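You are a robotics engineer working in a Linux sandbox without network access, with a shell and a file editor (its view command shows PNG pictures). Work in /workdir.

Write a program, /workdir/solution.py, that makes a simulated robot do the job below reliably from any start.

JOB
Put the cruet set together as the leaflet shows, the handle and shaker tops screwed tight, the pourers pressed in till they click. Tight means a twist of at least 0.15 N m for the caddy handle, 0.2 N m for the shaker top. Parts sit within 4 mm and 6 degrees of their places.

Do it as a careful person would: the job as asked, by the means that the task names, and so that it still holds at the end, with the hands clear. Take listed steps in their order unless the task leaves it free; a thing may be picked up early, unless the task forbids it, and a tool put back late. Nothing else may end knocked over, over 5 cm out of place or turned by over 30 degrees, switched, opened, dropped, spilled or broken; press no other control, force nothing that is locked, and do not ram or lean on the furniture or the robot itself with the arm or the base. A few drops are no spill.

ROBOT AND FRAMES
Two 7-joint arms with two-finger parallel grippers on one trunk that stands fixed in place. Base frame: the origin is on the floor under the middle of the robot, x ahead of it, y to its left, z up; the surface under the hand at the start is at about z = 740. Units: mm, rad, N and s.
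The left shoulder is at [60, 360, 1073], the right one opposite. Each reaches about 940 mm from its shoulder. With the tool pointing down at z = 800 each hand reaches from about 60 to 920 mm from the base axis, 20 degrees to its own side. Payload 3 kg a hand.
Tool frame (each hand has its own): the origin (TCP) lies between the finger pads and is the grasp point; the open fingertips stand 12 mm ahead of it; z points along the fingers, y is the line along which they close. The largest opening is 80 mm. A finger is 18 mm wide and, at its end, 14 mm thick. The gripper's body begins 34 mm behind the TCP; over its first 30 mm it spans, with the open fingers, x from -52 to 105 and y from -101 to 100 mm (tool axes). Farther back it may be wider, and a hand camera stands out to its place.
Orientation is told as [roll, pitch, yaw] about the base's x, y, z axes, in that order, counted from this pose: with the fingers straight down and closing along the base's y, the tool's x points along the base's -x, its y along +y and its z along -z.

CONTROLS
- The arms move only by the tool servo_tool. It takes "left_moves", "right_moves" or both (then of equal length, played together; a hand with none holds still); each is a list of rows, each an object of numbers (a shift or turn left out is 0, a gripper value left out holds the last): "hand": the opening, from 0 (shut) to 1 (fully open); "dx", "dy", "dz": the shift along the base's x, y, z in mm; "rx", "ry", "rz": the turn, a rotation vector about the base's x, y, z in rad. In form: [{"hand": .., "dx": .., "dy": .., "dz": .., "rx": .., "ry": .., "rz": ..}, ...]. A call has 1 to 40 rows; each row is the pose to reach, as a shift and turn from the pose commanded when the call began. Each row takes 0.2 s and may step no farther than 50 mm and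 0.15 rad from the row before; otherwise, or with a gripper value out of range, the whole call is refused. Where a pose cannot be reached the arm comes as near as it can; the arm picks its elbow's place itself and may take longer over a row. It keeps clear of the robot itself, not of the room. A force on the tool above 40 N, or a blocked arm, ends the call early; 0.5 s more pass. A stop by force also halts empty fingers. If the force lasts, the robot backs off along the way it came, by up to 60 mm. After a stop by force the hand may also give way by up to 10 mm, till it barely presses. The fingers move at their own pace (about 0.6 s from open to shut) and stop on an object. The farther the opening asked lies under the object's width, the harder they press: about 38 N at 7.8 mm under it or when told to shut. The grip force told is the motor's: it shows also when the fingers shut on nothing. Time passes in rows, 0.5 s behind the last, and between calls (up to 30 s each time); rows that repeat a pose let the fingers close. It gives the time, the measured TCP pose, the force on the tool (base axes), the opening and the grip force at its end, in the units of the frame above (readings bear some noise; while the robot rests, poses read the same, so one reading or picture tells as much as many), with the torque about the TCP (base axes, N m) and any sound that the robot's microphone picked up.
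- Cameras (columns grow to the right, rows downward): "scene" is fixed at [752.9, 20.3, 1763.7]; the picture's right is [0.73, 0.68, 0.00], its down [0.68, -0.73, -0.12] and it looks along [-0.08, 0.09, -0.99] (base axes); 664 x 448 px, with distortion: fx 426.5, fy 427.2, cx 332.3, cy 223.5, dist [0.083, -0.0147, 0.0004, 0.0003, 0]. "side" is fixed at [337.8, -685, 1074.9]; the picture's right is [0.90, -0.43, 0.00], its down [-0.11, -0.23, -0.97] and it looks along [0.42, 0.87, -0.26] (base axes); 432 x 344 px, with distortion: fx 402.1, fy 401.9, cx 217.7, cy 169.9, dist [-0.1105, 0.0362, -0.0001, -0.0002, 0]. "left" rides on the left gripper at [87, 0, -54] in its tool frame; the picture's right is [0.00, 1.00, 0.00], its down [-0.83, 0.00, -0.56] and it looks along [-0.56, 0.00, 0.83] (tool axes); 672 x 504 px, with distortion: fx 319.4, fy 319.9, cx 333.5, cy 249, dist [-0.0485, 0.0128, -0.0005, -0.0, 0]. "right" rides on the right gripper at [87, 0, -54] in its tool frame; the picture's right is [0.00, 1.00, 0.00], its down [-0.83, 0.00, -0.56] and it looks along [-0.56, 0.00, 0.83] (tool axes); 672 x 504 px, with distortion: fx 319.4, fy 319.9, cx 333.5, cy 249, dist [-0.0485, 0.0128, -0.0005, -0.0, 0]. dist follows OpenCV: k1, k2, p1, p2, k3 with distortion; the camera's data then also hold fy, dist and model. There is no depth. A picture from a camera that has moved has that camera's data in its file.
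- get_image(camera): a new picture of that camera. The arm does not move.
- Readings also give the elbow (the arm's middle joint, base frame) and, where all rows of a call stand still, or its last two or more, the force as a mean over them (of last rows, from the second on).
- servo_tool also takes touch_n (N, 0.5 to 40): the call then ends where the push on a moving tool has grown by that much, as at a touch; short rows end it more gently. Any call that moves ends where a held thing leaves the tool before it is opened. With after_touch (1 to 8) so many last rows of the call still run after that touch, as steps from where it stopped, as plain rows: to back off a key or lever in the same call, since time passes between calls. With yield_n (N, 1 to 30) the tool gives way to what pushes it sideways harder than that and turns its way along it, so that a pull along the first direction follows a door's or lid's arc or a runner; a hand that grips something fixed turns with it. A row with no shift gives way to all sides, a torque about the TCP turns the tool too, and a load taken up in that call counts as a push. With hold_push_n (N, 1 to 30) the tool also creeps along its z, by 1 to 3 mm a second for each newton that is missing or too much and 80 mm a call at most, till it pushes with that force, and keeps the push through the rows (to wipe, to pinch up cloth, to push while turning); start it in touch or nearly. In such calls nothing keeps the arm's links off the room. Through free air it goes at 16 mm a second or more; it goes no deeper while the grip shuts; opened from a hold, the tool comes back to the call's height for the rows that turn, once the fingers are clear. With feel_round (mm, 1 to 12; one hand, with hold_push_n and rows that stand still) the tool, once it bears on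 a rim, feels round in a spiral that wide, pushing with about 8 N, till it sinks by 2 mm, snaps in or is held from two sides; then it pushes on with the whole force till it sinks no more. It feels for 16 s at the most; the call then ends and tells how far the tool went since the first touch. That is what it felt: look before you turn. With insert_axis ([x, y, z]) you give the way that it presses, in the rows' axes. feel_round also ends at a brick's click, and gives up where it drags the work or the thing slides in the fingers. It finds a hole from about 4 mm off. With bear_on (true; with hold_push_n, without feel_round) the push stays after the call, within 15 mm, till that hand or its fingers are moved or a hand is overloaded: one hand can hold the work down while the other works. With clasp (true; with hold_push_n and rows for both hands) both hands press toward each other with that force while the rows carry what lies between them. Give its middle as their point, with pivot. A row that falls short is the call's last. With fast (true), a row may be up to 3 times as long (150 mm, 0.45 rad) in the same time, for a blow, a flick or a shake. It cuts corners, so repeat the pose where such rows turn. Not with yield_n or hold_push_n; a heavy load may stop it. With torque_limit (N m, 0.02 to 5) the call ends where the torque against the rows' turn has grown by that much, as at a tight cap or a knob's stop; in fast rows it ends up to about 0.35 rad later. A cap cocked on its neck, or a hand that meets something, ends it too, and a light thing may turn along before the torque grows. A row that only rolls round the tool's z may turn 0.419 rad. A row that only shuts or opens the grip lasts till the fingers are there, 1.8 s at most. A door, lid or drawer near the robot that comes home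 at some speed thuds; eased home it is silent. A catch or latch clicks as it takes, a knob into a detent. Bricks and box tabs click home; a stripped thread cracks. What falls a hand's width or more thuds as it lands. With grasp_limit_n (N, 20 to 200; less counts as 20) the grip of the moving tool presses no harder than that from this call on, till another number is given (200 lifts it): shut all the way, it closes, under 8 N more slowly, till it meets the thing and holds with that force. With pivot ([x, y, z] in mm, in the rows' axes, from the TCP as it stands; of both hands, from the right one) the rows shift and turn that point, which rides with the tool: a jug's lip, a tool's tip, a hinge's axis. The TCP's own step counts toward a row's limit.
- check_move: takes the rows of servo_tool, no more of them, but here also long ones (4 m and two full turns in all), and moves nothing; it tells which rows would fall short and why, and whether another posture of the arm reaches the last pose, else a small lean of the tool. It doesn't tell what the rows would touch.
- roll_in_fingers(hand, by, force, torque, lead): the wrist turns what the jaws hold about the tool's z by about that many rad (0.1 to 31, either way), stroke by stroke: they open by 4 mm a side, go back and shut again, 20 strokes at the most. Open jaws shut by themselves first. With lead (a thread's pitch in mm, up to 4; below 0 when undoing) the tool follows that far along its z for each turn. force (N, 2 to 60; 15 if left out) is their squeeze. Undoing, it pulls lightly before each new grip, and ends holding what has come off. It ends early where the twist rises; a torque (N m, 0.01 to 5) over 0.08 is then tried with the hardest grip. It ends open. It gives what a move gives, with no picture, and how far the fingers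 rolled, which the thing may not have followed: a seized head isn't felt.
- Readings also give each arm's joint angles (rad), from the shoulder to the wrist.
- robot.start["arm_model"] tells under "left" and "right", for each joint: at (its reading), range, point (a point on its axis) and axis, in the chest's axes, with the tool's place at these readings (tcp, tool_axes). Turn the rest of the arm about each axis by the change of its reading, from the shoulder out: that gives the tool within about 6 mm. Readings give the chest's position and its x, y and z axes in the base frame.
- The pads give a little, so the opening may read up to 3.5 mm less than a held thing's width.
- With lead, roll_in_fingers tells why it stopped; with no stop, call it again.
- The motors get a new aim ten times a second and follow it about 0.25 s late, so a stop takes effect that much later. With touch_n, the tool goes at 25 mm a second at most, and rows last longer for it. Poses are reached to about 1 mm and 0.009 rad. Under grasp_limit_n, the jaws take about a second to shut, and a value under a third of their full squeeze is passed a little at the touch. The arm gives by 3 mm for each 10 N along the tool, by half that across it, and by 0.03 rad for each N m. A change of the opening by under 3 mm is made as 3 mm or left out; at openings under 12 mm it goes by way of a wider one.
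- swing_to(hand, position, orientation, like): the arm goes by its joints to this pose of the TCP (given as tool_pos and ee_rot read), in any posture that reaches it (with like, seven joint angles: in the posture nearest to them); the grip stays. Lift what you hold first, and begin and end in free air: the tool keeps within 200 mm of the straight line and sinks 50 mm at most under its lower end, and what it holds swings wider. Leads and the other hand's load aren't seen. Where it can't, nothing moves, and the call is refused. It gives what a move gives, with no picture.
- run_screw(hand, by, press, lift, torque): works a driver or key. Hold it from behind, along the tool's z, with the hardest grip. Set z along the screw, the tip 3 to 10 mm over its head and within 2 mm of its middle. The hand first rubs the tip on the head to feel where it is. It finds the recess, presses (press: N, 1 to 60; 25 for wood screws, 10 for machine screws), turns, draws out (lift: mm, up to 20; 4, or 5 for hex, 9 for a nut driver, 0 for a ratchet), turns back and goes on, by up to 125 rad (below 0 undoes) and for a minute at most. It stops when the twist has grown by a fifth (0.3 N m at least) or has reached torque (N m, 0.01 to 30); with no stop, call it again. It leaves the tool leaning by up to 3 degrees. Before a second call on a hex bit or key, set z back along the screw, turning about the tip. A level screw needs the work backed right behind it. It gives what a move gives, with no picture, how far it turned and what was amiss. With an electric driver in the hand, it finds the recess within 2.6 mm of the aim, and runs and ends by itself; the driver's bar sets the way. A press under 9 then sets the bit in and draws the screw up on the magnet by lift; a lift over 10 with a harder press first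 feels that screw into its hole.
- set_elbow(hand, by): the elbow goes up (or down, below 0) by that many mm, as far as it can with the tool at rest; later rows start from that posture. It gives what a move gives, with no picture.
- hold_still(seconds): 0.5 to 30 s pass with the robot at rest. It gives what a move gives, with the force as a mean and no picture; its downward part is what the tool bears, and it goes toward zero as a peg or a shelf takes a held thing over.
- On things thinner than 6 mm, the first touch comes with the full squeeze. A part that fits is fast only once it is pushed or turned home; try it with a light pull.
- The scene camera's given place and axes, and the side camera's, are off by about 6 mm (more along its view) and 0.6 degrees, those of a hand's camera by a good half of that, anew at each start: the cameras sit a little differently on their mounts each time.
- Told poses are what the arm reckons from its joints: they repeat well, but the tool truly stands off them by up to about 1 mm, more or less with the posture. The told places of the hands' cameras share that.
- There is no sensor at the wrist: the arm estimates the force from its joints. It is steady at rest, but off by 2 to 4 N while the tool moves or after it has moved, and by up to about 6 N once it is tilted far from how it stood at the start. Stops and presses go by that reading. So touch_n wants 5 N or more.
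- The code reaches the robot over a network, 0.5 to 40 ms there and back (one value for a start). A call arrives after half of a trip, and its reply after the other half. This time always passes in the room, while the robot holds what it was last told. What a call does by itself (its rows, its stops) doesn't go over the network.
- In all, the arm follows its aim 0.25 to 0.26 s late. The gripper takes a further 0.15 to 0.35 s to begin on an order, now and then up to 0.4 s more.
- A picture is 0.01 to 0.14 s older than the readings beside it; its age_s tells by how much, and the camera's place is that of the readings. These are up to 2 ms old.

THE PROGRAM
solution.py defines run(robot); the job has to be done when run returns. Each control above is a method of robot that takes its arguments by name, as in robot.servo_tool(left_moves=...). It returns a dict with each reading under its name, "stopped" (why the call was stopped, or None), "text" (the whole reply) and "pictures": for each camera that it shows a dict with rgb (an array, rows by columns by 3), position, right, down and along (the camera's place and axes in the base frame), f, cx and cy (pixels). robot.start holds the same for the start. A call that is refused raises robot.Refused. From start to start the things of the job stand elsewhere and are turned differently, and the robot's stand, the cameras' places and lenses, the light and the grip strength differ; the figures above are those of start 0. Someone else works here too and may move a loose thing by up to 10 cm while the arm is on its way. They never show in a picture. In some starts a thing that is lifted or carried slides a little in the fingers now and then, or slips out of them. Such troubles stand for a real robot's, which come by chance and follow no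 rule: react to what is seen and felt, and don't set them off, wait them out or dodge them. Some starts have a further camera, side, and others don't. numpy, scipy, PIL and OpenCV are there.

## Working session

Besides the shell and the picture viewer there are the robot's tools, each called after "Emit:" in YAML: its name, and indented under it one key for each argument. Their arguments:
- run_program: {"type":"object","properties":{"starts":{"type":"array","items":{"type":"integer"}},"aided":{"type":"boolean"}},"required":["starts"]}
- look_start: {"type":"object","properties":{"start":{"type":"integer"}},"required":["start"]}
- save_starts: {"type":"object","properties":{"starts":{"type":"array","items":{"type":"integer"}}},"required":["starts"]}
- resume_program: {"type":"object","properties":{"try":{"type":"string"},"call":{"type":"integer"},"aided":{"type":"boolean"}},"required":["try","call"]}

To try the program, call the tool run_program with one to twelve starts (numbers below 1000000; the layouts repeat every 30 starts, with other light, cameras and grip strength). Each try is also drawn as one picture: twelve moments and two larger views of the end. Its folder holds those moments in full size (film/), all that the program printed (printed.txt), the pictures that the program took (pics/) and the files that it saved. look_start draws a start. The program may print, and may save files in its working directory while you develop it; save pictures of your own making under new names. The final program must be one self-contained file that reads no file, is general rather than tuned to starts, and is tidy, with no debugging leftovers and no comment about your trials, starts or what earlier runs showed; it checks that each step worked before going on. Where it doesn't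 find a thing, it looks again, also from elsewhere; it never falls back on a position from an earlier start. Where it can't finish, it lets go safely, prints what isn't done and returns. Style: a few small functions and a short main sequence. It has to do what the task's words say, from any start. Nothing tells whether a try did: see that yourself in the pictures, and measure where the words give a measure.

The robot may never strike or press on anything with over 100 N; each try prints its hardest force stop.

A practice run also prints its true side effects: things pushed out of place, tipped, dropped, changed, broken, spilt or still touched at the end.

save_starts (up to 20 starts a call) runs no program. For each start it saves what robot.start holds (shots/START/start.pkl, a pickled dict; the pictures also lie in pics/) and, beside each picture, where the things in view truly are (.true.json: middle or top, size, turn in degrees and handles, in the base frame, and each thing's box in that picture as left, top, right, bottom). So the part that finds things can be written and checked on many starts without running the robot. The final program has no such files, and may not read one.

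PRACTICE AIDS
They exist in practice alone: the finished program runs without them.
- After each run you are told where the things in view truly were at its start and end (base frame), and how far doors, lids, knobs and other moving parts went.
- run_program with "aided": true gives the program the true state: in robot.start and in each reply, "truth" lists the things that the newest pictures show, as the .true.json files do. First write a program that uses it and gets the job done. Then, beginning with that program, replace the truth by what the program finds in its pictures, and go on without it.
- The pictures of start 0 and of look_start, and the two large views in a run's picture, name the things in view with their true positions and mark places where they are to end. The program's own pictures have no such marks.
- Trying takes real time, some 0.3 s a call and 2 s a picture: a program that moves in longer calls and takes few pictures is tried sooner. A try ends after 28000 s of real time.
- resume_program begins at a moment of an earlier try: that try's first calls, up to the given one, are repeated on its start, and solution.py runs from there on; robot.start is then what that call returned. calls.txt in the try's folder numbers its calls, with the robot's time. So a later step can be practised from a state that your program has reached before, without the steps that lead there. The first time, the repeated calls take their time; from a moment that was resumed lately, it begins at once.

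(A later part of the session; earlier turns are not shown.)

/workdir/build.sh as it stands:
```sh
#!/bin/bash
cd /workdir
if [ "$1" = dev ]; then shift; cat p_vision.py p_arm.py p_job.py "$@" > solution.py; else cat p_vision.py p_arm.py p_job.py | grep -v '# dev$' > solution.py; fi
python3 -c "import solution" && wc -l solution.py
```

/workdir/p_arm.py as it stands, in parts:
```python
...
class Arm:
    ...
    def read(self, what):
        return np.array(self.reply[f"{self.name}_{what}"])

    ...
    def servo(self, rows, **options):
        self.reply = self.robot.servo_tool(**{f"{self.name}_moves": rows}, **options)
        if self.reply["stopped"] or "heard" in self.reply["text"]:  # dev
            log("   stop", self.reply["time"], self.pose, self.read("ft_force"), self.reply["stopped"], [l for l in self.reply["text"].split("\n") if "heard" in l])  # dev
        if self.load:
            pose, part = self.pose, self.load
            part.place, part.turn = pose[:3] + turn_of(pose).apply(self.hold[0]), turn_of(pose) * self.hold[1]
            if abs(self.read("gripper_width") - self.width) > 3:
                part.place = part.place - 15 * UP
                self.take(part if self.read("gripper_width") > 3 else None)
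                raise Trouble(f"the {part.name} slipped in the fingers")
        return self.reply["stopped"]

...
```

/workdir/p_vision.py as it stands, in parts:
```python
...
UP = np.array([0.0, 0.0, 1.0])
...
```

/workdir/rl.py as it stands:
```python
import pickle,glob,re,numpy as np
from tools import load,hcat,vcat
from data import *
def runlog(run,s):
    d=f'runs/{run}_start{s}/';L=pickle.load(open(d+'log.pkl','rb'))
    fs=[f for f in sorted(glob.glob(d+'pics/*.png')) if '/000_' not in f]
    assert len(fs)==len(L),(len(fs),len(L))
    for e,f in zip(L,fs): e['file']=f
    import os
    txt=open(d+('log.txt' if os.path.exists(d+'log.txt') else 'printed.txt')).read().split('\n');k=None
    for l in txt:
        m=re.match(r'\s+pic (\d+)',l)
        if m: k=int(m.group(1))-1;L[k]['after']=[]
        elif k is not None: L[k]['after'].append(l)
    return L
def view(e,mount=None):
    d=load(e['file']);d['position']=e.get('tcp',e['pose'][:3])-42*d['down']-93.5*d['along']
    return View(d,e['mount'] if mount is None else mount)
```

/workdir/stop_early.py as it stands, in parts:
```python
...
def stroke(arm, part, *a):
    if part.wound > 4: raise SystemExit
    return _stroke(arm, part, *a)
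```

```bash
cd /workdir && python3 - <<'EOF'
s=open('p_arm.py').read()
s=s.replace("part.place = part.place - 15 * UP","part.place = part.place - (part.kind.height - part.kind.grip + 12) * UP")
open('p_arm.py','w').write(s)
EOF
./build.sh dev hooks.py && python3 mock.py 1 "vinegar bottle=catch" "shaker jar=catch" | cut -c1-200; ./build.sh dev hooks.py drops.py
```

```text
980 solution.py
DROP shaker jar catch
Trouble: the first jar slipped in the fingers
DROP vinegar bottle catch
Trouble: the vinegar bottle slipped in the fingers
The cruet set is assembled.
time 1321.5816955293672 calls 659 hits []
[('caddy ', 0, 0, 0), ('galler', 0, 0, 50), ('oil bo', 0, 55, 16), ('vinega', 0, -55, 16), ('shaker', 55, 0, 16), ('shaker', -55, 0, 16), ('caddy ', 0, 0, 58), ('pourer', 0, -55, 125), ('pourer', 0, 5
1001 solution.py
```

Emit:
run_program:
  starts: [1,2,8,9,10,12,13,15,16,17,18,19]
  aided: true

```text
start 1: the program ran to its end; ended at 1390 s after 912 calls; force stops 0; side effects: none; picture: runs/021_start1/film.png
truly, at the start (base frame, mm): caddy base middle [791.0, 91.0, 774.0], turned -84.0 degrees; gallery plate middle [708.0, 363.0, 759.0], turned -103.0 degrees; oil bottle middle [802.0, -130.0, 806.0], turned 98.0 degrees; vinegar bottle middle [816.0, -229.0, 806.0], turned 98.0 degrees; shaker jar middle [728.0, -140.0, 790.0], turned 98.0 degrees; shaker jar middle [742.0, -239.0, 790.0], turned 98.0 degrees; caddy handle middle [788.0, 235.0, 804.0], turned 77.0 degrees; pourer middle [824.0, 383.0, 775.0], turned 77.0 degrees; pourer middle [807.0, 310.0, 775.0], turned 77.0 degrees; shaker top middle [657.0, -151.0, 754.0], turned 98.0 degrees; shaker top middle [671.0, -250.0, 754.0], turned 98.0 degrees
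truly, at the end (base frame, mm): caddy base middle [481.0, 97.0, 774.0], turned -46.0 degrees; gallery plate middle [482.0, 97.0, 794.0], turned 133.0 degrees; oil bottle middle [483.0, 152.0, 817.0], turned 156.0 degrees; vinegar bottle middle [480.0, 43.0, 817.0], turned 41.0 degrees; shaker jar middle [537.0, 96.0, 801.0], turned 43.0 degrees; shaker jar middle [427.0, 99.0, 801.0], turned -141.0 degrees; caddy handle middle [481.0, 97.0, 857.0], turned 149.0 degrees; pourer middle [480.0, 42.0, 892.0], turned 112.0 degrees; pourer middle [483.0, 152.0, 892.0], turned 19.0 degrees; shaker top middle [537.0, 96.0, 844.0], turned -134.0 degrees; shaker top middle [427.0, 99.0, 844.0], turned 37.0 degrees
Trouble: the base slipped in the fingers
The cruet set is assembled.

start 2: the program ran to its end; ended at 1352 s after 867 calls; force stops 1, the hardest at 40 N; side effects: none; picture: runs/021_start2/film.png
truly, at the start (base frame, mm): caddy base middle [692.0, -34.0, 774.0], turned -3.0 degrees; gallery plate middle [696.0, 220.0, 759.0], turned -75.0 degrees; oil bottle middle [809.0, -216.0, 806.0], turned 85.0 degrees; vinegar bottle middle [800.0, -316.0, 806.0], turned 85.0 degrees; shaker jar middle [734.0, -210.0, 790.0], turned 85.0 degrees; shaker jar middle [725.0, -309.0, 790.0], turned 85.0 degrees; caddy handle middle [826.0, 143.0, 804.0], turned 105.0 degrees; pourer middle [789.0, 290.0, 775.0], turned 105.0 degrees; pourer middle [808.0, 218.0, 775.0], turned 105.0 degrees; shaker top middle [663.0, -204.0, 754.0], turned 85.0 degrees; shaker top middle [655.0, -303.0, 754.0], turned 85.0 degrees; grey bottle tray middle [732.0, -260.0, 747.0], turned -95.0 degrees; grey caddy tray middle [726.0, 202.0, 750.0], turned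 -75.0 degrees
truly, at the end (base frame, mm): caddy base middle [477.0, -60.0, 774.0], turned -41.0 degrees; gallery plate middle [477.0, -60.0, 794.0], turned -42.0 degrees; oil bottle middle [473.0, -4.0, 817.0], turned 143.0 degrees; vinegar bottle middle [479.0, -115.0, 817.0], turned 27.0 degrees; shaker jar middle [532.0, -55.0, 801.0], turned 18.0 degrees; shaker jar middle [421.0, -62.0, 801.0], turned -161.0 degrees; caddy handle middle [477.0, -60.0, 857.0], turned 163.0 degrees; pourer middle [479.0, -115.0, 892.0], turned 58.0 degrees; pourer middle [473.0, -4.0, 892.0], turned 85.0 degrees; shaker top middle [532.0, -55.0, 844.0], turned -162.0 degrees; shaker top middle [421.0, -62.0, 844.0], turned 20.0 degrees
The cruet set is assembled.

start 8: the program ran to its end; ended at 1383 s after 879 calls; force stops 0; side effects: none; picture: runs/021_start8/film.png
truly, at the start (base frame, mm): caddy base middle [643.0, 45.0, 774.0], turned 25.0 degrees; gallery plate middle [613.0, 311.0, 759.0], turned -92.0 degrees; oil bottle middle [729.0, -159.0, 806.0], turned 90.0 degrees; vinegar bottle middle [729.0, -259.0, 806.0], turned 90.0 degrees; shaker jar middle [654.0, -159.0, 790.0], turned 90.0 degrees; shaker jar middle [654.0, -259.0, 790.0], turned 90.0 degrees; caddy handle middle [716.0, 200.0, 804.0], turned 88.0 degrees; pourer middle [723.0, 352.0, 775.0], turned 88.0 degrees; pourer middle [720.0, 277.0, 775.0], turned 88.0 degrees; shaker top middle [583.0, -159.0, 754.0], turned 90.0 degrees; shaker top middle [583.0, -259.0, 754.0], turned 90.0 degrees; grey caddy tray middle [637.0, 285.0, 750.0], turned -92.0 degrees; grey bottle tray middle [656.0, -209.0, 747.0], turned -90.0 degrees; cruet leaflet middle [882.0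, 151.0, 873.0], turned -90.0 degrees
truly, at the end (base frame, mm): caddy base middle [410.0, 68.0, 774.0], turned 38.0 degrees; gallery plate middle [410.0, 67.0, 794.0], turned -53.0 degrees; oil bottle middle [417.0, 122.0, 817.0], turned 138.0 degrees; vinegar bottle middle [403.0, 12.0, 817.0], turned -35.0 degrees; shaker jar middle [465.0, 61.0, 801.0], turned 9.0 degrees; shaker jar middle [355.0, 75.0, 801.0], turned -154.0 degrees; caddy handle middle [410.0, 68.0, 857.0], turned 143.0 degrees; pourer middle [403.0, 12.0, 892.0], turned 119.0 degrees; pourer middle [417.0, 122.0, 892.0], turned 101.0 degrees; shaker top middle [465.0, 61.0, 844.0], turned -171.0 degrees; shaker top middle [355.0, 75.0, 844.0], turned 33.0 degrees; grey caddy tray middle [637.0, 286.0, 750.0], turned -92.0 degrees
The cruet set is assembled.

start 9: the program ran to its end; ended at 1533 s after 1067 calls; force stops 0; side effects: none; picture: runs/021_start9/film.png
truly, at the start (base frame, mm): caddy base middle [657.0, 97.0, 774.0], turned 156.0 degrees; gallery plate middle [659.0, 357.0, 759.0], turned -87.0 degrees; oil bottle middle [767.0, -137.0, 806.0], turned 86.0 degrees; vinegar bottle middle [760.0, -236.0, 806.0], turned 86.0 degrees; shaker jar middle [692.0, -131.0, 790.0], turned 86.0 degrees; shaker jar middle [685.0, -231.0, 790.0], turned 86.0 degrees; caddy handle middle [771.0, 256.0, 804.0], turned 93.0 degrees; pourer middle [764.0, 408.0, 775.0], turned 93.0 degrees; pourer middle [768.0, 333.0, 775.0], turned 93.0 degrees; shaker top middle [621.0, -126.0, 754.0], turned 86.0 degrees; shaker top middle [614.0, -226.0, 754.0], turned 86.0 degrees; grey bottle tray middle [691.0, -181.0, 747.0], turned -94.0 degrees; tea towel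 middle [840.0, -449.0, 763.0], its own corners [[973.0, -362.0, 762.0], [956.0, -446.0, 741.0], [743.0, -486.0, 741.0], [863.0, -422.0, 785.0]], 24% lying open
truly, at the end (base frame, mm): caddy base middle [444.0, 104.0, 774.0], turned 123.0 degrees; gallery plate middle [444.0, 104.0, 794.0], turned -58.0 degrees; oil bottle middle [456.0, 158.0, 817.0], turned 132.0 degrees; vinegar bottle middle [433.0, 50.0, 817.0], turned -40.0 degrees; shaker jar middle [498.0, 93.0, 801.0], turned 12.0 degrees; shaker jar middle [390.0, 117.0, 801.0], turned -170.0 degrees; caddy handle middle [444.0, 104.0, 857.0], turned 159.0 degrees; pourer middle [433.0, 50.0, 892.0], turned 131.0 degrees; pourer middle [456.0, 158.0, 892.0], turned 151.0 degrees; shaker top middle [498.0, 93.0, 844.0], turned -168.0 degrees; shaker top middle [390.0, 117.0, 844.0], turned 10.0 degrees; grey caddy tray middle [685.0, 334.0, 750.0], turned -87.0 degrees
Trouble: the handle does not come tight
The cruet set is assembled.

start 10: the program ran to its end; ended at 1468 s after 938 calls; force stops 0; side effects: none; picture: runs/021_start10/film.png
truly, at the start (base frame, mm): caddy base middle [645.0, 55.0, 774.0], turned -82.0 degrees; gallery plate middle [644.0, 362.0, 759.0], turned -81.0 degrees; oil bottle middle [753.0, -135.0, 806.0], turned 97.0 degrees; vinegar bottle middle [765.0, -235.0, 806.0], turned 97.0 degrees; shaker jar middle [679.0, -144.0, 790.0], turned 97.0 degrees; shaker jar middle [691.0, -244.0, 790.0], turned 97.0 degrees; caddy handle middle [767.0, 273.0, 804.0], turned 99.0 degrees; pourer middle [744.0, 423.0, 775.0], turned 99.0 degrees; pourer middle [756.0, 349.0, 775.0], turned 99.0 degrees; shaker top middle [608.0, -153.0, 754.0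], turned 97.0 degrees; shaker top middle [620.0, -252.0, 754.0], turned 97.0 degrees; grey bottle tray middle [687.0, -194.0, 747.0], turned -83.0 degrees; tea towel middle [840.0, -449.0, 763.0], its own corners [[973.0, -362.0, 762.0], [956.0, -446.0, 741.0], [743.0, -486.0, 741.0], [863.0, -422.0, 785.0]], 24% lying open
truly, at the end (base frame, mm): caddy base middle [455.0, 53.0, 774.0], turned -39.0 degrees; gallery plate middle [456.0, 52.0, 794.0], turned -40.0 degrees; oil bottle middle [450.0, 107.0, 817.0], turned 157.0 degrees; vinegar bottle middle [461.0, -2.0, 817.0], turned 40.0 degrees; shaker jar middle [510.0, 58.0, 801.0], turned 48.0 degrees; shaker jar middle [400.0, 47.0, 801.0], turned -145.0 degrees; caddy handle middle [455.0, 53.0, 857.0], turned 175.0 degrees; pourer middle [461.0, -2.0, 892.0], turned 65.0 degrees; pourer middle [450.0, 107.0, 892.0], turned 88.0 degrees; shaker top middle [510.0, 58.0, 844.0], turned -136.0 degrees; shaker top middle [400.0, 47.0, 844.0], turned 46.0 degrees; grey caddy tray middle [673.0, 341.0, 750.0], turned -81.0 degrees
Trouble: the first jar slipped in the fingers
Trouble: the oil bottle slipped in the fingers
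The cruet set is assembled.

start 12: the program ran to its end; ended at 1303 s after 911 calls; force stops 0; side effects: none; picture: runs/021_start12/film.png
truly, at the start (base frame, mm): caddy base middle [720.0, 114.0, 774.0], turned -54.0 degrees; gallery plate middle [710.0, 390.0, 759.0], turned -90.0 degrees; oil bottle middle [813.0, -80.0, 806.0], turned 90.0 degrees; vinegar bottle middle [814.0, -180.0, 806.0], turned 90.0 degrees; shaker jar middle [738.0, -80.0, 790.0], turned 90.0 degrees; shaker jar middle [739.0, -180.0, 790.0], turned 90.0 degrees; caddy handle middle [817.0, 283.0, 804.0], turned 90.0 degrees; pourer middle [818.0, 435.0, 775.0], turned 90.0 degrees; pourer middle [818.0, 360.0, 775.0], turned 90.0 degrees; shaker top middle [667.0, -81.0, 754.0], turned 90.0 degrees; shaker top middle [668.0, -181.0, 754.0], turned 90.0 degrees; grey bottle tray middle [740.0, -130.0, 747.0], turned -90.0 degrees; grey caddy tray middle [735.0, 365.0, 750.0], turned -90.0 degrees; tea towel middle [890.0, -399.0, 763.0], its own corners [[1023.0, -312.0, 762.0], [1006.0, -396.0, 741.0], [793.0, -436.0, 741.0], [913.0, -372.0, 785.0]], 24% lying open
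truly, at the end (base frame, mm): caddy base middle [496.0, 145.0, 774.0], turned -39.0 degrees; gallery plate middle [496.0, 145.0, 794.0], turned -39.0 degrees; oil bottle middle [813.0, -80.0, 806.0], turned 90.0 degrees; vinegar bottle middle [814.0, -180.0, 806.0], turned 90.0 degrees; shaker jar middle [551.0, 152.0, 801.0], turned 15.0 degrees; shaker jar middle [441.0, 140.0, 801.0], turned -53.0 degrees; caddy handle middle [496.0, 145.0, 857.0], turned 158.0 degrees; pourer middle [818.0, 435.0, 775.0], turned 90.0 degrees; pourer middle [818.0, 360.0, 775.0], turned 90.0 degrees; shaker top middle [551.0, 152.0, 844.0], turned -165.0 degrees; shaker top middle [668.0, -181.0, 754.0], turned 90.0 degrees
Trouble: the right hand fell short
Trouble: the right hand fell short
Trouble: the right hand fell short
Trouble: the right hand fell short
Trouble: the right hand fell short
Trouble: the right hand fell short
Trouble: the right hand fell short
Trouble: the right hand fell short
Trouble: the right hand fell short
Trouble: the right hand fell short
Trouble: the right hand fell short
Trouble: the right hand fell short
Not done: top of the first jar, top of the second jar, oil bottle, vinegar bottle, pourer of the oil bottle, pourer of the vinegar bottle

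start 13: the program ran to its end; ended at 1366 s after 885 calls; force stops 0; side effects: none; picture: runs/021_start13/film.png
truly, at the start (base frame, mm): caddy base middle [575.0, 9.0, 774.0], turned 33.0 degrees; gallery plate middle [600.0, 293.0, 759.0], turned -83.0 degrees; oil bottle middle [726.0, -181.0, 806.0], turned 90.0 degrees; vinegar bottle middle [725.0, -281.0, 806.0], turned 90.0 degrees; shaker jar middle [651.0, -181.0, 790.0], turned 90.0 degrees; shaker jar middle [650.0, -281.0, 790.0], turned 90.0 degrees; caddy handle middle [718.0, 199.0, 804.0], turned 97.0 degrees; pourer middle [702.0, 350.0, 775.0], turned 97.0 degrees; pourer middle [710.0, 275.0, 775.0], turned 97.0 degrees; shaker top middle [580.0, -180.0, 754.0], turned 90.0 degrees; shaker top middle [579.0, -280.0, 754.0], turned 90.0 degrees; grey caddy tray middle [627.0, 271.0, 750.0], turned -83.0 degrees; grey bottle tray middle [653.0, -231.0, 747.0], turned -90.0 degrees; cruet leaflet middle [919.0, 40.0, 873.0], turned -91.0 degrees
truly, at the end (base frame, mm): caddy base middle [406.0, 45.0, 774.0], turned 26.0 degrees; gallery plate middle [406.0, 45.0, 794.0], turned -65.0 degrees; oil bottle middle [425.0, 97.0, 817.0], turned 125.0 degrees; vinegar bottle middle [386.0, -7.0, 817.0], turned -36.0 degrees; shaker jar middle [458.0, 26.0, 801.0], turned 7.0 degrees; shaker jar middle [354.0, 64.0, 801.0], turned 170.0 degrees; caddy handle middle [406.0, 45.0, 857.0], turned 154.0 degrees; pourer middle [386.0, -7.0, 892.0], turned 121.0 degrees; pourer middle [425.0, 97.0, 892.0], turned 145.0 degrees; shaker top middle [458.0, 26.0, 844.0], turned 180.0 degrees; shaker top middle [354.0, 64.0, 844.0], turned -3.0 degrees; grey caddy tray middle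 [627.0, 271.0, 750.0], turned -83.0 degrees; grey bottle tray middle [653.0, -231.0, 747.0], turned -90.0 degrees
The cruet set is assembled.

start 15: the program ran to its end; ended at 1485 s after 964 calls; force stops 0; side effects: none; picture: runs/021_start15/film.png
truly, at the start (base frame, mm): caddy base middle [662.0, -17.0, 774.0], turned 98.0 degrees; gallery plate middle [710.0, 265.0, 759.0], turned -86.0 degrees; oil bottle middle [826.0, -210.0, 806.0], turned 91.0 degrees; vinegar bottle middle [828.0, -310.0, 806.0], turned 91.0 degrees; shaker jar middle [751.0, -211.0, 790.0], turned 91.0 degrees; shaker jar middle [753.0, -311.0, 790.0], turned 91.0 degrees; caddy handle middle [824.0, 165.0, 804.0], turned 94.0 degrees; pourer middle [815.0, 317.0, 775.0], turned 94.0 degrees; pourer middle [820.0, 242.0, 775.0], turned 94.0 degrees; shaker top middle [680.0, -212.0, 754.0], turned 91.0 degrees; shaker top middle [682.0, -312.0, 754.0], turned 91.0 degrees; grey caddy tray middle [737.0, 241.0, 750.0], turned -86.0 degrees; grey bottle tray middle [754.0, -261.0, 747.0], turned -89.0 degrees
truly, at the end (base frame, mm): caddy base middle [503.0, 19.0, 774.0], turned 112.0 degrees; gallery plate middle [502.0, 19.0, 794.0], turned 111.0 degrees; oil bottle middle [524.0, 69.0, 817.0], turned 126.0 degrees; vinegar bottle middle [479.0, -32.0, 817.0], turned -34.0 degrees; shaker jar middle [553.0, -2.0, 801.0], turned -2.0 degrees; shaker jar middle [452.0, 42.0, 801.0], turned -168.0 degrees; caddy handle middle [503.0, 19.0, 857.0], turned 148.0 degrees; pourer middle [479.0, -32.0, 892.0], turned 107.0 degrees; pourer middle [524.0, 69.0, 892.0], turned 144.0 degrees; shaker top middle [553.0, -2.0, 844.0], turned 176.0 degrees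; shaker top middle [452.0, 42.0, 844.0], turned -149.0 degrees
Trouble: the top of the second jar does not go into its place
The cruet set is assembled.

start 16: the program ran to its end; ended at 1065 s after 676 calls; force stops 5, the hardest at 54 N; side effects: none; picture: runs/021_start16/film.png
truly, at the start (base frame, mm): caddy base middle [664.0, 19.0, 774.0], turned -165.0 degrees; gallery plate middle [703.0, 298.0, 759.0], turned -81.0 degrees; oil bottle middle [819.0, -157.0, 806.0], turned 93.0 degrees; vinegar bottle middle [825.0, -257.0, 806.0], turned 93.0 degrees; shaker jar middle [744.0, -161.0, 790.0], turned 93.0 degrees; shaker jar middle [750.0, -261.0, 790.0], turned 93.0 degrees; caddy handle middle [826.0, 210.0, 804.0], turned 99.0 degrees; pourer middle [802.0, 360.0, 775.0], turned 99.0 degrees; pourer middle [815.0, 286.0, 775.0], turned 99.0 degrees; shaker top middle [673.0, -165.0, 754.0], turned 93.0 degrees; shaker top middle [679.0, -265.0, 754.0], turned 93.0 degrees; grey caddy tray middle [732.0, 278.0, 750.0], turned -81.0 degrees; grey bottle tray middle [749.0, -211.0, 747.0], turned -87.0 degrees
truly, at the end (base frame, mm): caddy base middle [494.0, 54.0, 774.0], turned -135.0 degrees; gallery plate middle [493.0, 54.0, 794.0], turned -45.0 degrees; oil bottle middle [819.0, -157.0, 806.0], turned 93.0 degrees; vinegar bottle middle [825.0, -257.0, 806.0], turned 93.0 degrees; shaker jar middle [744.0, -161.0, 790.0], turned 93.0 degrees; shaker jar middle [750.0, -261.0, 790.0], turned 93.0 degrees; caddy handle middle [490.0, 328.0, 753.0], turned 168.0 degrees; pourer middle [799.0, 367.0, 775.0], turned 98.0 degrees; pourer middle [810.0, 293.0, 775.0], turned 98.0 degrees; shaker top middle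 [673.0, -165.0, 754.0], turned 93.0 degrees; shaker top middle [679.0, -265.0, 754.0], turned 93.0 degrees
Trouble: the handle slipped in the fingers
Trouble: row 1 steps farther than a row can; nothing moved
Trouble: row 1 steps farther than a row can; nothing moved
Trouble: row 1 steps farther than a row can; nothing moved
Trouble: the fingers missed the handle
Trouble: row 1 steps farther than a row can; nothing moved
Trouble: the fingers missed the handle
Trouble: row 1 steps farther than a row can; nothing moved
Trouble: the fingers missed the handle
Trouble: row 1 steps farther than a row can; nothing moved
Trouble: row 1 steps farther than a row can; nothing moved
Trouble: row 1 steps farther than a row can; nothing moved
Not done: handle, first jar, second jar, top of the first jar, top of the second jar, oil bottle, vinegar bottle, pourer of the oil bottle, pourer of the vinegar bottle

start 17: the program ran to its end; ended at 570 s after 323 calls; force stops 0; side effects: none; picture: runs/021_start17/film.png
truly, at the start (base frame, mm): caddy base middle [628.0, 55.0, 774.0], turned 5.0 degrees; gallery plate middle [660.0, 340.0, 759.0], turned -90.0 degrees; oil bottle middle [759.0, -136.0, 806.0], turned 88.0 degrees; vinegar bottle middle [755.0, -236.0, 806.0], turned 88.0 degrees; shaker jar middle [684.0, -133.0, 790.0], turned 88.0 degrees; shaker jar middle [680.0, -233.0, 790.0], turned 88.0 degrees; caddy handle middle [767.0, 233.0, 804.0], turned 90.0 degrees; pourer middle [768.0, 385.0, 775.0], turned 90.0 degrees; pourer middle [768.0, 310.0, 775.0], turned 90.0 degrees; shaker top middle [613.0, -130.0, 754.0], turned 88.0 degrees; shaker top middle [609.0, -230.0, 754.0], turned 88.0 degrees; grey bottle tray middle [684.0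, -183.0, 747.0], turned -92.0 degrees; grey caddy tray middle [685.0, 315.0, 750.0], turned -90.0 degrees; cruet leaflet middle [926.0, -3.0, 873.0], turned -91.0 degrees
truly, at the end (base frame, mm): caddy base middle [471.0, 57.0, 774.0], turned 45.0 degrees; gallery plate middle [612.0, 266.0, 759.0], turned -175.0 degrees; oil bottle middle [759.0, -136.0, 806.0], turned 88.0 degrees; vinegar bottle middle [755.0, -236.0, 806.0], turned 88.0 degrees; shaker jar middle [684.0, -133.0, 790.0], turned 88.0 degrees; shaker jar middle [680.0, -233.0, 790.0], turned 88.0 degrees; caddy handle middle [767.0, 233.0, 804.0], turned 90.0 degrees; pourer middle [768.0, 385.0, 775.0], turned 90.0 degrees; pourer middle [768.0, 310.0, 775.0], turned 90.0 degrees; shaker top middle [613.0, -130.0, 754.0], turned 88.0 degrees; shaker top middle [609.0, -230.0, 754.0], turned 88.0 degrees; grey caddy tray middle [685.0, 315.0, 750.0], turned -90.0 degrees
Trouble: the gallery plate slipped in the fingers
Trouble: the left hand met something
Trouble: the left hand met something
Trouble: the left hand met something
Trouble: the left hand met something
Trouble: the left hand met something
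Trouble: the left hand met something
Trouble: the left hand met something
Trouble: the left hand met something
Trouble: the left hand met something
Trouble: the left hand met something
Trouble: the left hand met something
Not done: gallery plate, handle, first jar, second jar, top of the first jar, top of the second jar, oil bottle, vinegar bottle, pourer of the oil bottle, pourer of the vinegar bottle

start 18: the program ran to its end; ended at 1311 s after 916 calls; force stops 0; side effects: none; picture: runs/021_start18/film.png
truly, at the start (base frame, mm): caddy base middle [611.0, 157.0, 774.0], turned -65.0 degrees; gallery plate middle [609.0, 439.0, 759.0], turned -102.0 degrees; oil bottle middle [720.0, -59.0, 806.0], turned 92.0 degrees; vinegar bottle middle [723.0, -159.0, 806.0], turned 92.0 degrees; shaker jar middle [645.0, -62.0, 790.0], turned 92.0 degrees; shaker jar middle [648.0, -162.0, 790.0], turned 92.0 degrees; caddy handle middle [692.0, 313.0, 804.0], turned 78.0 degrees; pourer middle [724.0, 461.0, 775.0], turned 78.0 degrees; pourer middle [709.0, 388.0, 775.0], turned 78.0 degrees; shaker top middle [574.0, -65.0, 754.0], turned 92.0 degrees; shaker top middle [577.0, -165.0, 754.0], turned 92.0 degrees; grey bottle tray middle [648.0, -112.0, 747.0], turned -88.0 degrees; grey caddy tray middle [629.0, 410.0, 750.0], turned -102.0 degrees; tea towel middle [790.0, -399.0, 763.0], its own corners [[923.0, -312.0, 762.0], [906.0, -396.0, 741.0], [693.0, -436.0, 741.0], [813.0, -372.0, 785.0]], 24% lying open
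truly, at the end (base frame, mm): caddy base middle [403.0, 187.0, 774.0], turned -61.0 degrees; gallery plate middle [404.0, 187.0, 794.0], turned 120.0 degrees; oil bottle middle [720.0, -59.0, 806.0], turned 92.0 degrees; vinegar bottle middle [723.0, -159.0, 806.0], turned 92.0 degrees; shaker jar middle [457.0, 173.0, 801.0], turned 58.0 degrees; shaker jar middle [351.0, 203.0, 801.0], turned -73.0 degrees; caddy handle middle [403.0, 187.0, 857.0], turned 135.0 degrees; pourer middle [724.0, 461.0, 775.0], turned 78.0 degrees; pourer middle [709.0, 388.0, 775.0], turned 78.0 degrees; shaker top middle [457.0, 173.0, 844.0], turned -119.0 degrees; shaker top middle [577.0, -165.0, 754.0], turned 92.0 degrees; grey caddy tray middle [629.0, 410.0, 750.0], turned -102.0 degrees
Trouble: the top of the first jar slipped in the fingers
Trouble: the right hand fell short
Trouble: the right hand fell short
Trouble: the right hand fell short
Trouble: the right hand fell short
Trouble: the right hand fell short
Trouble: the right hand fell short
Trouble: the right hand fell short
Trouble: the right hand fell short
Trouble: the right hand fell short
Trouble: the right hand fell short
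Trouble: the right hand fell short
Not done: top of the first jar, top of the second jar, oil bottle, vinegar bottle, pourer of the oil bottle, pourer of the vinegar bottle

start 19: the program ran to its end; ended at 1297 s after 886 calls; force stops 0; side effects: none; picture: runs/021_start19/film.png
truly, at the start (base frame, mm): caddy base middle [734.0, 44.0, 774.0], turned 76.0 degrees; gallery plate middle [707.0, 343.0, 759.0], turned -97.0 degrees; oil bottle middle [812.0, -182.0, 806.0], turned 96.0 degrees; vinegar bottle middle [823.0, -281.0, 806.0], turned 96.0 degrees; shaker jar middle [738.0, -190.0, 790.0], turned 96.0 degrees; shaker jar middle [749.0, -289.0, 790.0], turned 96.0 degrees; caddy handle middle [801.0, 224.0, 804.0], turned 83.0 degrees; pourer middle [820.0, 375.0, 775.0], turned 83.0 degrees; pourer middle [811.0, 301.0, 775.0], turned 83.0 degrees; shaker top middle [667.0, -198.0, 754.0], turned 96.0 degrees; shaker top middle [678.0, -297.0, 754.0], turned 96.0 degrees; grey bottle tray middle [745.0, -240.0, 747.0], turned -84.0 degrees; grey caddy tray middle [729.0, 315.0, 750.0], turned -97.0 degrees
truly, at the end (base frame, mm): caddy base middle [549.0, 70.0, 774.0], turned 37.0 degrees; gallery plate middle [549.0, 70.0, 794.0], turned 134.0 degrees; oil bottle middle [812.0, -182.0, 806.0], turned 96.0 degrees; vinegar bottle middle [823.0, -281.0, 806.0], turned 96.0 degrees; shaker jar middle [604.0, 70.0, 801.0], turned 17.0 degrees; shaker jar middle [493.0, 72.0, 801.0], turned -55.0 degrees; caddy handle middle [549.0, 70.0, 857.0], turned 156.0 degrees; pourer middle [820.0, 375.0, 775.0], turned 83.0 degrees; pourer middle [811.0, 301.0, 775.0], turned 83.0 degrees; shaker top middle [604.0, 70.0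, 844.0], turned -164.0 degrees; shaker top middle [678.0, -297.0, 754.0], turned 96.0 degrees
Trouble: the base slipped in the fingers
Trouble: the right hand fell short
Trouble: the right hand fell short
Trouble: the right hand fell short
Trouble: the right hand fell short
Trouble: the right hand fell short
Trouble: the right hand fell short
Trouble: the right hand fell short
Trouble: the right hand fell short
Trouble: the right hand fell short
Trouble: the right hand fell short
Trouble: the right hand fell short
Not done: top of the first jar, top of the second jar, oil bottle, vinegar bottle, pourer of the oil bottle, pourer of the vinegar bottle
```

```bash
cd /workdir; for s in 12 18 19; do echo "#### $s"; grep -n -m3 -B4 -A1 "TROUBLE the right hand fell" runs/021_start$s/log.txt | grep -v "search\|pic " | cut -c1-520 | head -12; done
```

```text
#### 12
410-right_elbow: [137.9, -58.1, 1170.9]
411-right joints allow a turn about the tool's z of: [2.443, -3.491]
412-chest position: [0.0, -0.1, 1073.1]
413-chest axes: [[1.0, 0.0, 0.0], [0.0, 1.0, 0.0], [0.0, 0.0, 1.0]]
414:TROUBLE the right hand fell short
415-===== top of the first jar 807.6
--
451-right_elbow: [127.0, -68.1, 1204.0]
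452-right joints allow a turn about the tool's z of: [1.92, -4.189]
453-chest position: [0.2, 0.1, 1073.0]
454-chest axes: [[1.0, 0.0, 0.0], [0.0, 1.0, 0.0], [0.0, 0.0, 1.0]]
455:TROUBLE the right hand fell short
#### 18
449-right_elbow: [48.9, -75.1, 1230.9]
450-right joints allow a turn about the tool's z of: [1.571, -4.538]
451-chest position: [0.1, -0.2, 1072.8]
452-chest axes: [[1.0, 0.0, 0.0], [0.0, 1.0, 0.0], [0.0, 0.0, 1.0]]
453:TROUBLE the right hand fell short
454-===== top of the first jar 861.2
--
485-right_elbow: [64.9, -60.2, 1202.1]
486-right joints allow a turn about the tool's z of: [2.094, -4.014]
487-chest position: [0.1, -0.1, 1072.8]
488-chest axes: [[1.0, 0.0, 0.0], [0.0, 1.0, -0.0001], [0.0, 0.0001, 1.0]]
489:TROUBLE the right hand fell short
#### 19
432-right_elbow: [163.0, -69.9, 1182.0]
433-right joints allow a turn about the tool's z of: [2.269, -3.665]
434-chest position: [-0.0, -0.0, 1073.1]
435-chest axes: [[1.0, 0.0, 0.0], [0.0, 1.0, 0.0], [0.0, 0.0, 1.0]]
436:TROUBLE the right hand fell short
437-===== top of the first jar 859.4
--
473-right_elbow: [148.9, -79.0, 1213.0]
474-right joints allow a turn about the tool's z of: [1.92, -4.189]
475-chest position: [-0.0, 0.1, 1073.0]
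476-chest axes: [[1.0, 0.0, 0.0], [0.0, 1.0, 0.0], [0.0, 0.0, 1.0]]
477:TROUBLE the right hand fell short
```

```bash
cd /workdir && python3 t12.py 021 1 2 8 9 10 13 15 2>&1 | sed -E 's/(\[9N [0-9]+\][0-9]+\(-?[0-9]+\) )+(\[9N [0-9]+\][0-9]+\(-?[0-9]+\) )/... \2/' | cut -c1-520
```

```text
1 handle: 0(0) ... [9N 1]2168(-1) [12N 2]2170(-2) [12N 2]2171(-2) [12N 28]2173(4) [12N 28]2174(9)
1 top of the first j: 0(0) ... [9N 62]529(28) [25N 13]541(1) [25N 1]541(0) [25N 29]540(21) [25N 28]541(24)
1 top of the second : 0(0) 184(93) ... [9N 63]704(24) [25N 13]711(2) [25N 9]719(-1) [25N 28]725(22) [25N 28]724(22)
2 handle: 0(0) ... [9N 172]2166(1) [12N 7]2176(-5) [12N 4]2180(-6) [12N 28]2189(5) [12N 28]2190(5)
2 top of the first j: 0(0) ... [9N 63]528(29) [25N 18]539(6) [25N 16]539(12) [25N 28]539(23) [25N 28]539(22)
2 top of the second : 0(0) 181(78) ... [9N 63]699(14) [25N 22]718(3) [25N 10]720(4) [25N 28]720(25) [25N 29]720(21)
8 handle: 0(0) ... [9N 11]2181(1) [12N 11]2181(-1) [12N 11]2180(0) [12N 28]2181(4) [12N 28]2184(5)
8 top of the first j: 0(0) ... [9N 63]530(25) [25N 28]539(9) [25N 3]539(2) [25N 19]540(15) [25N 28]539(18) [25N 28]540(26)
8 top of the second : 0(0) 180(75) ... [9N 62]701(30) [25N 17]703(3) [25N 8]710(1) [25N 29]713(22) [25N 29]713(17)
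9 handle: 0(0) ... [9N 172]1887(0) [12N 29]1916(0) [12N 29]1945(0) [12N 0]1945(0) [12N 28]1972(0) [12N 29]2001(0) [12N 0]2001(0) [12N 29]2030(0) [12N 29]2059(0) [12N 0]2059(0) [12N 0]2059(0) [12N 0]2059(0) [12N 0]2059(0) [12N 0]2059(0) [12N 0]2059(0)
9 handle: 0(0) [12N 29]29(0) [12N 29]57(0) [12N 29]86(0) [12N 12]102(-4) [12N 2]103(-3) [12N 28]109(8) [12N 28]109(4)
9 top of the first j: 0(0) ... [9N 63]531(24) [25N 10]534(2) [25N 15]540(6) [25N 29]540(21) [25N 29]540(29)
9 top of the second : 0(0) 180(87) ... [9N 63]701(26) [25N 6]709(-2) [25N 18]712(9) [25N 28]720(17) [25N 28]720(25)
10 handle: 0(0) ... [9N 1]2179(-7) [12N 11]2180(-2) [12N 5]2179(-4) [12N 28]2180(3) [12N 28]2181(3)
10 top of the first j: 0(0) ... [9N 63]527(21) [25N 29]540(9) [25N 4]541(0) [25N 3]541(1) [25N 29]540(21) [25N 29]541(18)
10 top of the second : 0(0) 172(94) ... [9N 63]692(23) [25N 15]702(4) [25N 17]702(10) [25N 28]705(20) [25N 28]705(17)
13 handle: 0(0) ... [9N 25]2167(6) [12N 3]2167(0) [12N 1]2169(-2) [12N 28]2169(5) [12N 28]2169(6)
13 top of the first j: 0(0) ... [9N 63]527(27) [25N 17]539(4) [25N 5]539(1) [25N 28]539(21) [25N 29]539(29)
13 top of the second : 0(0) 174(90) ... [9N 63]693(23) [25N 29]702(14) [25N 16]701(11) [25N 7]705(-1) [25N 29]707(20) [25N 28]706(16)
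15 handle: 0(0) ... [9N 168]2167(14) [12N 7]2167(0) [12N 5]2168(-3) [12N 29]2168(5) [12N 28]2169(7)
15 top of the first j: 0(0) ... [9N 62]530(48) [25N 2]531(0) [25N 2]534(-2) [25N 28]542(15) [25N 29]542(29)
15 top of the second : 0(0) 171(77)
15 top of the second : 0(0) -18(77) ... [9N 62]502(15) [25N 29]506(17) [25N 5]510(-2) [25N 17]517(2) [25N 28]518(18) [25N 28]519(19)
```

```bash
cd /workdir && grep "stroke\|stop \|TROUBLE" runs/021_start9/log.txt | sed -n '4,62p' | cut -c1-230; echo; grep -A1 "  miss" runs/021_start12/log.txt | head -3 | cut -c1-300;  sed -n '398,409p' runs/021_start12/log.txt | cut -c1-250
```

```text
   stroke 263.5 9 3.0 0.35 [435.3  101.7  909.4    0.01   0.01  -1.5 ] [ 1.9 -0.6  3.8] [ 0.36 -0.16  0.  ]
   stroke 278.5 9 3.0 0.35 [436.4 101.8 904.7   0.    0.   -1.5] [-1.2  0.1 12.9] [ 0.29 -0.18 -0.1 ]
   stroke 293.9 9 3.0 0.35 [436.5 101.7 905.8  -0.    0.   -1.5] [ 0.6 -0.5  8.5] [ 0.21  0.   -0.08]
   stroke 303.1 9 0.0 0.35 [436.5  102.8  906.     0.    -0.     1.51] [-0.4 -1.5  1.8] [ 0.14 -0.04 -0.02]
   stroke 312.2 9 3.0 0.35 [436.1 102.2 905.4  -0.   -0.   -1.5] [-1.9  1.2  7.5] [ 0.04 -0.04 -0.06]
   stroke 321.6 9 0.0 0.35 [436.  102.4 906.    0.    0.    1.5] [-2.7 -3.1  3.6] [ 0.31 -0.11 -0.1 ]
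   stroke 325.7 9 0.0 0.35 [435.8 102.4 905.9   0.    0.    1.5] [-2.  -3.5  3.4] [ 0.32 -0.1  -0.09]
   stroke 329.7 9 0.0 0.35 [435.8 102.4 906.    0.    0.    1.5] [-1.9 -3.4  3.4] [ 0.32 -0.08 -0.08]
   stroke 333.8 9 0.0 0.35 [435.7 102.5 905.9   0.    0.    1.5] [-1.4 -3.   3.5] [ 0.29 -0.05 -0.11]
   stroke 337.9 9 0.0 0.35 [435.5 102.5 905.9  -0.    0.    1.5] [-1.7 -3.3  3.8] [ 0.28 -0.09 -0.09]
   stroke 341.7 9 0.0 0.35 [435.4 102.5 905.8  -0.    0.    1.5] [-1.7 -3.4  3.6] [ 0.3  -0.08 -0.1 ]
   stroke 345.6 9 0.0 0.35 [435.2 102.5 905.9  -0.    0.    1.5] [-1.6 -3.4  3.7] [ 0.29 -0.07 -0.13]
   stroke 349.5 9 0.0 0.35 [435.1 102.5 905.8  -0.    0.    1.5] [-1.9 -3.2  3.5] [ 0.27 -0.1  -0.11]
   stroke 353.6 9 0.0 0.35 [435.  102.5 905.8  -0.    0.    1.5] [-1.7 -3.2  3.5] [ 0.28 -0.09 -0.15]
   stroke 363.6 9 3.0 0.35 [435.9  103.   905.3   -0.    -0.01  -1.5 ] [0.  3.8 7. ] [0.11 0.01 0.02]
   stroke 379.0 9 3.0 0.35 [436.4 102.4 905.8   0.    0.   -1.5] [-2.5  1.9  9.8] [ 0.43  0.05 -0.15]
   stroke 389.3 9 0.0 0.35 [435.9  101.1  905.4   -0.    -0.     1.49] [-1.6 -1.2  0.3] [ 0.17  0.03 -0.11]
   stroke 399.4 9 3.0 0.35 [435.9  101.2  905.9   -0.01   0.    -1.5 ] [-2.2  0.   9.4] [ 0.28  0.05 -0.05]
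   stroke 415.3 9 3.0 0.35 [436.5  102.   905.4   -0.     0.01  -1.5 ] [-0.1  3.   6.9] [ 0.14  0.05 -0.12]
   stroke 425.8 9 0.0 0.35 [436.7  102.   905.8    0.     0.     1.49] [-2.7  0.5  2.3] [-0.01 -0.05 -0.05]
   stroke 430.8 9 0.0 0.35 [436.6  100.6  906.2    0.     0.     1.49] [-1.7 -1.8  2.7] [ 0.16  0.07 -0.09]
   stroke 434.8 9 0.0 0.35 [436.4  100.9  905.7    0.     0.     1.49] [-1.5 -1.1  2.2] [ 0.14  0.06 -0.06]
   stroke 438.9 9 0.0 0.35 [436.2  101.   905.6    0.     0.     1.49] [-0.4 -0.7  2. ] [ 0.12  0.07 -0.08]
   stroke 443.0 9 0.0 0.35 [436.1  101.   905.6   -0.     0.     1.49] [-0.3 -0.7  1.9] [ 0.09  0.05 -0.07]
   stroke 446.9 9 0.0 0.35 [435.9  101.   905.5   -0.     0.     1.49] [-0.2 -0.6  1.9] [ 0.09  0.07 -0.06]
   stroke 455.8 9 3.0 0.35 [437.6  100.9  905.1   -0.01  -0.    -1.5 ] [-0.8 -1.4  8.9] [ 0.35  0.09 -0.11]
   stroke 465.9 9 0.0 0.35 [437.6  99.8 905.2   0.   -0.    1.5] [-2.5 -1.1  1.7] [ 0.26  0.04 -0.16]
   stroke 469.6 9 0.0 0.35 [437.5 100.  906.3   0.   -0.    1.5] [-3.6 -1.1  1.3] [ 0.21 -0.09 -0.12]
   stroke 479.4 9 2.99 0.35 [440.4  99.5 905.4  -0.   -0.   -1.5] [ 1.4 -1.1  7.7] [ 0.27  0.02 -0.11]
   stroke 494.9 9 3.0 0.35 [440.3  98.6 904.9  -0.    0.   -1.5] [-4.1  0.4  9.6] [ 0.22 -0.09 -0.07]
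   stroke 506.6 12 0.5 0.3 [440.1  98.2 905.    0.   -0.    1. ] [-4.6  1.1 11.7] [ 0.25 -0.05 -0.17]
   stroke 513.6 12 0.5 0.3 [440.1  98.3 905.9   0.    0.    1. ] [-6.5  2.3 11.1] [-0.01  0.06 -0.03]
   stroke 518.8 12 0.0 0.3 [440.4  98.3 905.7  -0.   -0.    1.5] [-2.8 -1.1  2.3] [ 0.17 -0.05 -0.09]
   stroke 524.3 12 0.49 0.3 [440.4  98.3 905.6  -0.    0.    1. ] [-3.   2.3 12.7] [ 0.16  0.06 -0.01]
   stroke 533.5 12 0.5 0.3 [441.6   98.9  906.3    0.01   0.01   1.  ] [-2.5 -1.3  9.7] [ 0.31 -0.07 -0.12]
   stroke 538.7 12 0.0 0.3 [441.8  98.9 906.3   0.   -0.    1.5] [ 1.  -2.6  2.1] [0.26 0.15 0.  ]
   stroke 544.1 12 0.5 0.3 [441.8  98.9 906.3  -0.   -0.    1. ] [-3.2 -0.1 11.8] [ 0.29  0.05 -0.07]
   stroke 550.7 12 0.5 0.3 [441.7  99.2 905.6  -0.    0.    1. ] [-3.3  0.6 11.8] [ 0.26 -0.03 -0.12]
   stroke 555.9 12 0.0 0.3 [441.6  99.1 905.3   0.   -0.    1.5] [-0.6 -2.1  3.2] [ 0.2   0.14 -0.12]
   stroke 560.0 12 0.0 0.3 [441.5  99.1 905.3   0.   -0.    1.5] [-1.  -1.9  2.8] [ 0.2   0.06 -0.13]
   stroke 564.0 12 0.0 0.3 [441.5  98.9 906.5   0.   -0.    1.5] [-1.4 -1.9  3. ] [ 0.22 -0.01 -0.1 ]
   stroke 568.1 12 0.0 0.3 [441.5  98.9 906.5   0.   -0.    1.5] [-0.1 -1.9  3.1] [ 0.24 -0.03 -0.13]
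   stroke 572.2 12 0.0 0.3 [441.5  98.9 906.5   0.   -0.    1.5] [ 0.  -1.9  3.1] [ 0.22 -0.02 -0.1 ]
   stroke 576.5 12 0.0 0.3 [441.5  98.9 906.5   0.   -0.    1.5] [-0.2 -1.9  3. ] [ 0.22 -0.05 -0.12]
TROUBLE the handle does not come tight
   stroke 606.2 12 0.5 0.3 [441.2  98.9 904.2   0.   -0.    1. ] [-2.9  0.8 13.6] [ 0.04  0.09 -0.02]
   stroke 612.8 12 0.5 0.3 [441.   99.2 905.6   0.    0.    1. ] [-3.9 -0.4 10.3] [ 0.13 -0.08 -0.07]
   stroke 619.6 12 0.5 0.3 [440.8  98.8 906.    0.    0.    1. ] [-7.4 -0.5 11.8] [ 0.25 -0.15 -0.1 ]
   stop 626.2 [440.7   98.4  906.2    0.    -0.     1.29] [ 0.  -2.1  1.5] stopped in row 8 (left hand): the torque grew by the amount asked; the commanded pose is now the measured one []
   stroke 626.2 12 0.21 0.3 [440.7   98.4  906.2    0.    -0.     1.29] [ 0.  -2.1  1.5] [ 0.14 -0.09 -0.08]
   stop 631.2 [440.6   98.6  906.     0.     0.01   1.47] [-0.7 -2.7  2.5] stopped in row 6 (left hand): the torque grew by the amount asked; the commanded pose is now the measured one []
   stroke 631.2 12 0.03 0.3 [440.6   98.6  906.     0.     0.01   1.47] [-0.7 -2.7  2.5] [ 0.24  0.   -0.03]
   stroke 637.0 12 0.49 0.9 [441.7   99.1  905.8   -0.    -0.     1.01] [ 1.5 -3.6 11.8] [0.38 0.2  0.31]
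   stroke 646.7 12 0.48 0.9 [442.   100.9  905.6   -0.     0.     1.02] [-5.2 -3.4 11.3] [ 0.39 -0.21  0.27]
   stop 716.7 [498.5   91.9  831.2    0.     0.     0.34] [-0.7 -1.5 -0.5] stopped in row 26 (right hand): the force on the tool changed by as much as was asked; the commanded pose now lies on the row's line, as far along as the t
   stop 797.0 [388.5  115.   830.3    0.     0.01   3.48] [ 0.1 -2.5 -1.2] stopped in row 27 (right hand): the force on the tool changed by as much as was asked; the commanded pose now lies on the row's line, as far along as the t
   stop 864.4 [497.5   92.1  854.3   -0.    -0.     0.33] [-1.1 -2.   0.1] stopped in row 9 (right hand): the force on the tool changed by as much as was asked; the commanded pose now lies on the row's line, as far along as the to
   stroke 867.4 9 1.1 0.35 [497.6   92.1  853.7   -0.    -0.    -0.76] [-1.1 -2.5  8.7] [ 0.12  0.22 -0.01]
   stroke 876.2 9 1.1 0.35 [497.5   92.9  851.8    0.     0.    -0.76] [-3.8 -3.6  8.2] [-0.05  0.07 -0.04]

   miss [550.5  147.5  847.4   -0.     0.01   0.66] [551.4  147.7  851.5    0.     0.     0.66] 8.8
right_finger_force: 0.2
--
   pic 103 right 788.0
   measure top of the first jar 0.73 [550.34 147.37 835.61] [-0.76  0.07 -0.25] [0. 0. 0.]
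     T top of the first jar err [0.32 0.35 0.61] true [550.0, 147.0, 844.0] yaw -87.0 tilt 0
   stop 792.8 [551.8  147.7  846.4    0.    -0.     0.42] [-2.7 -2.   3.5] stopped in row 7 (right hand): the torque grew by the amount asked; the commanded pose is now the measured one []
   stroke 792.8 25 0.24 0.3 [551.8  147.7  846.4    0.    -0.     0.42] [-2.7 -2.   3.5] [ 0.06 -0.09  0.  ]
   pic 104 right 795.1
   measure top of the first jar 0.75 [550.07 147.39 835.51] [-1.73 -0.31 -0.1 ] [0. 0. 0.]
     T top of the first jar err [1.05 0.37 0.51] true [549.0, 147.0, 844.0] yaw -99.0 tilt 0
   stroke 800.9 25 0.5 0.9 [551.7  147.8  846.    -0.    -0.     0.17] [-1.6 -3.  21.6] [-0.24  0.02  0.13]
   miss [550.5  147.5  847.4   -0.     0.01   0.66] [551.4  147.7  851.5    0.     0.     0.66] 8.8
right_finger_force: 0.2
right_joint angles: [-1.592, -1.131, 2.086, 1.473, 1.03, 1.161, -0.353]
```

```bash
cd /workdir && grep -n "32[1-9]\.\|33[0-4]\." runs/021_start9/calls.txt | cut -c1-300 | head -20; head -5 runs/021_start9/calls.txt | cut -c1-300; grep -c "stroke.* 0.0 0" runs/021_start*/log.txt
```

```text
201:201 321.6 s servo_tool
202:202 322.7 s servo_tool
203:203 323.7 s servo_tool
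204:204 323.7 s get_image
205:205 324.9 s servo_tool
206:206 325.7 s servo_tool
207:207 326.8 s servo_tool
208:208 327.7 s servo_tool
209:209 327.8 s get_image
210:210 329.0 s servo_tool
211:211 329.7 s servo_tool
212:212 330.9 s servo_tool
213:213 331.8 s servo_tool
214:214 331.8 s get_image
215:215 333.1 s servo_tool
216:216 333.8 s servo_tool
217:217 334.9 s servo_tool
935:935 1321.8 s servo_tool
936:936 1321.8 s get_image
937:937 1322.9 s servo_tool
1 2.2 s servo_tool
2 3.9 s servo_tool
3 4.0 s get_image
4 7.2 s servo_tool
5 7.2 s get_image
runs/021_start1/log.txt:0
runs/021_start10/log.txt:0
runs/021_start12/log.txt:0
runs/021_start13/log.txt:0
runs/021_start15/log.txt:0
runs/021_start16/log.txt:0
runs/021_start17/log.txt:0
runs/021_start18/log.txt:0
runs/021_start19/log.txt:0
runs/021_start2/log.txt:0
runs/021_start8/log.txt:0
runs/021_start9/log.txt:27
```

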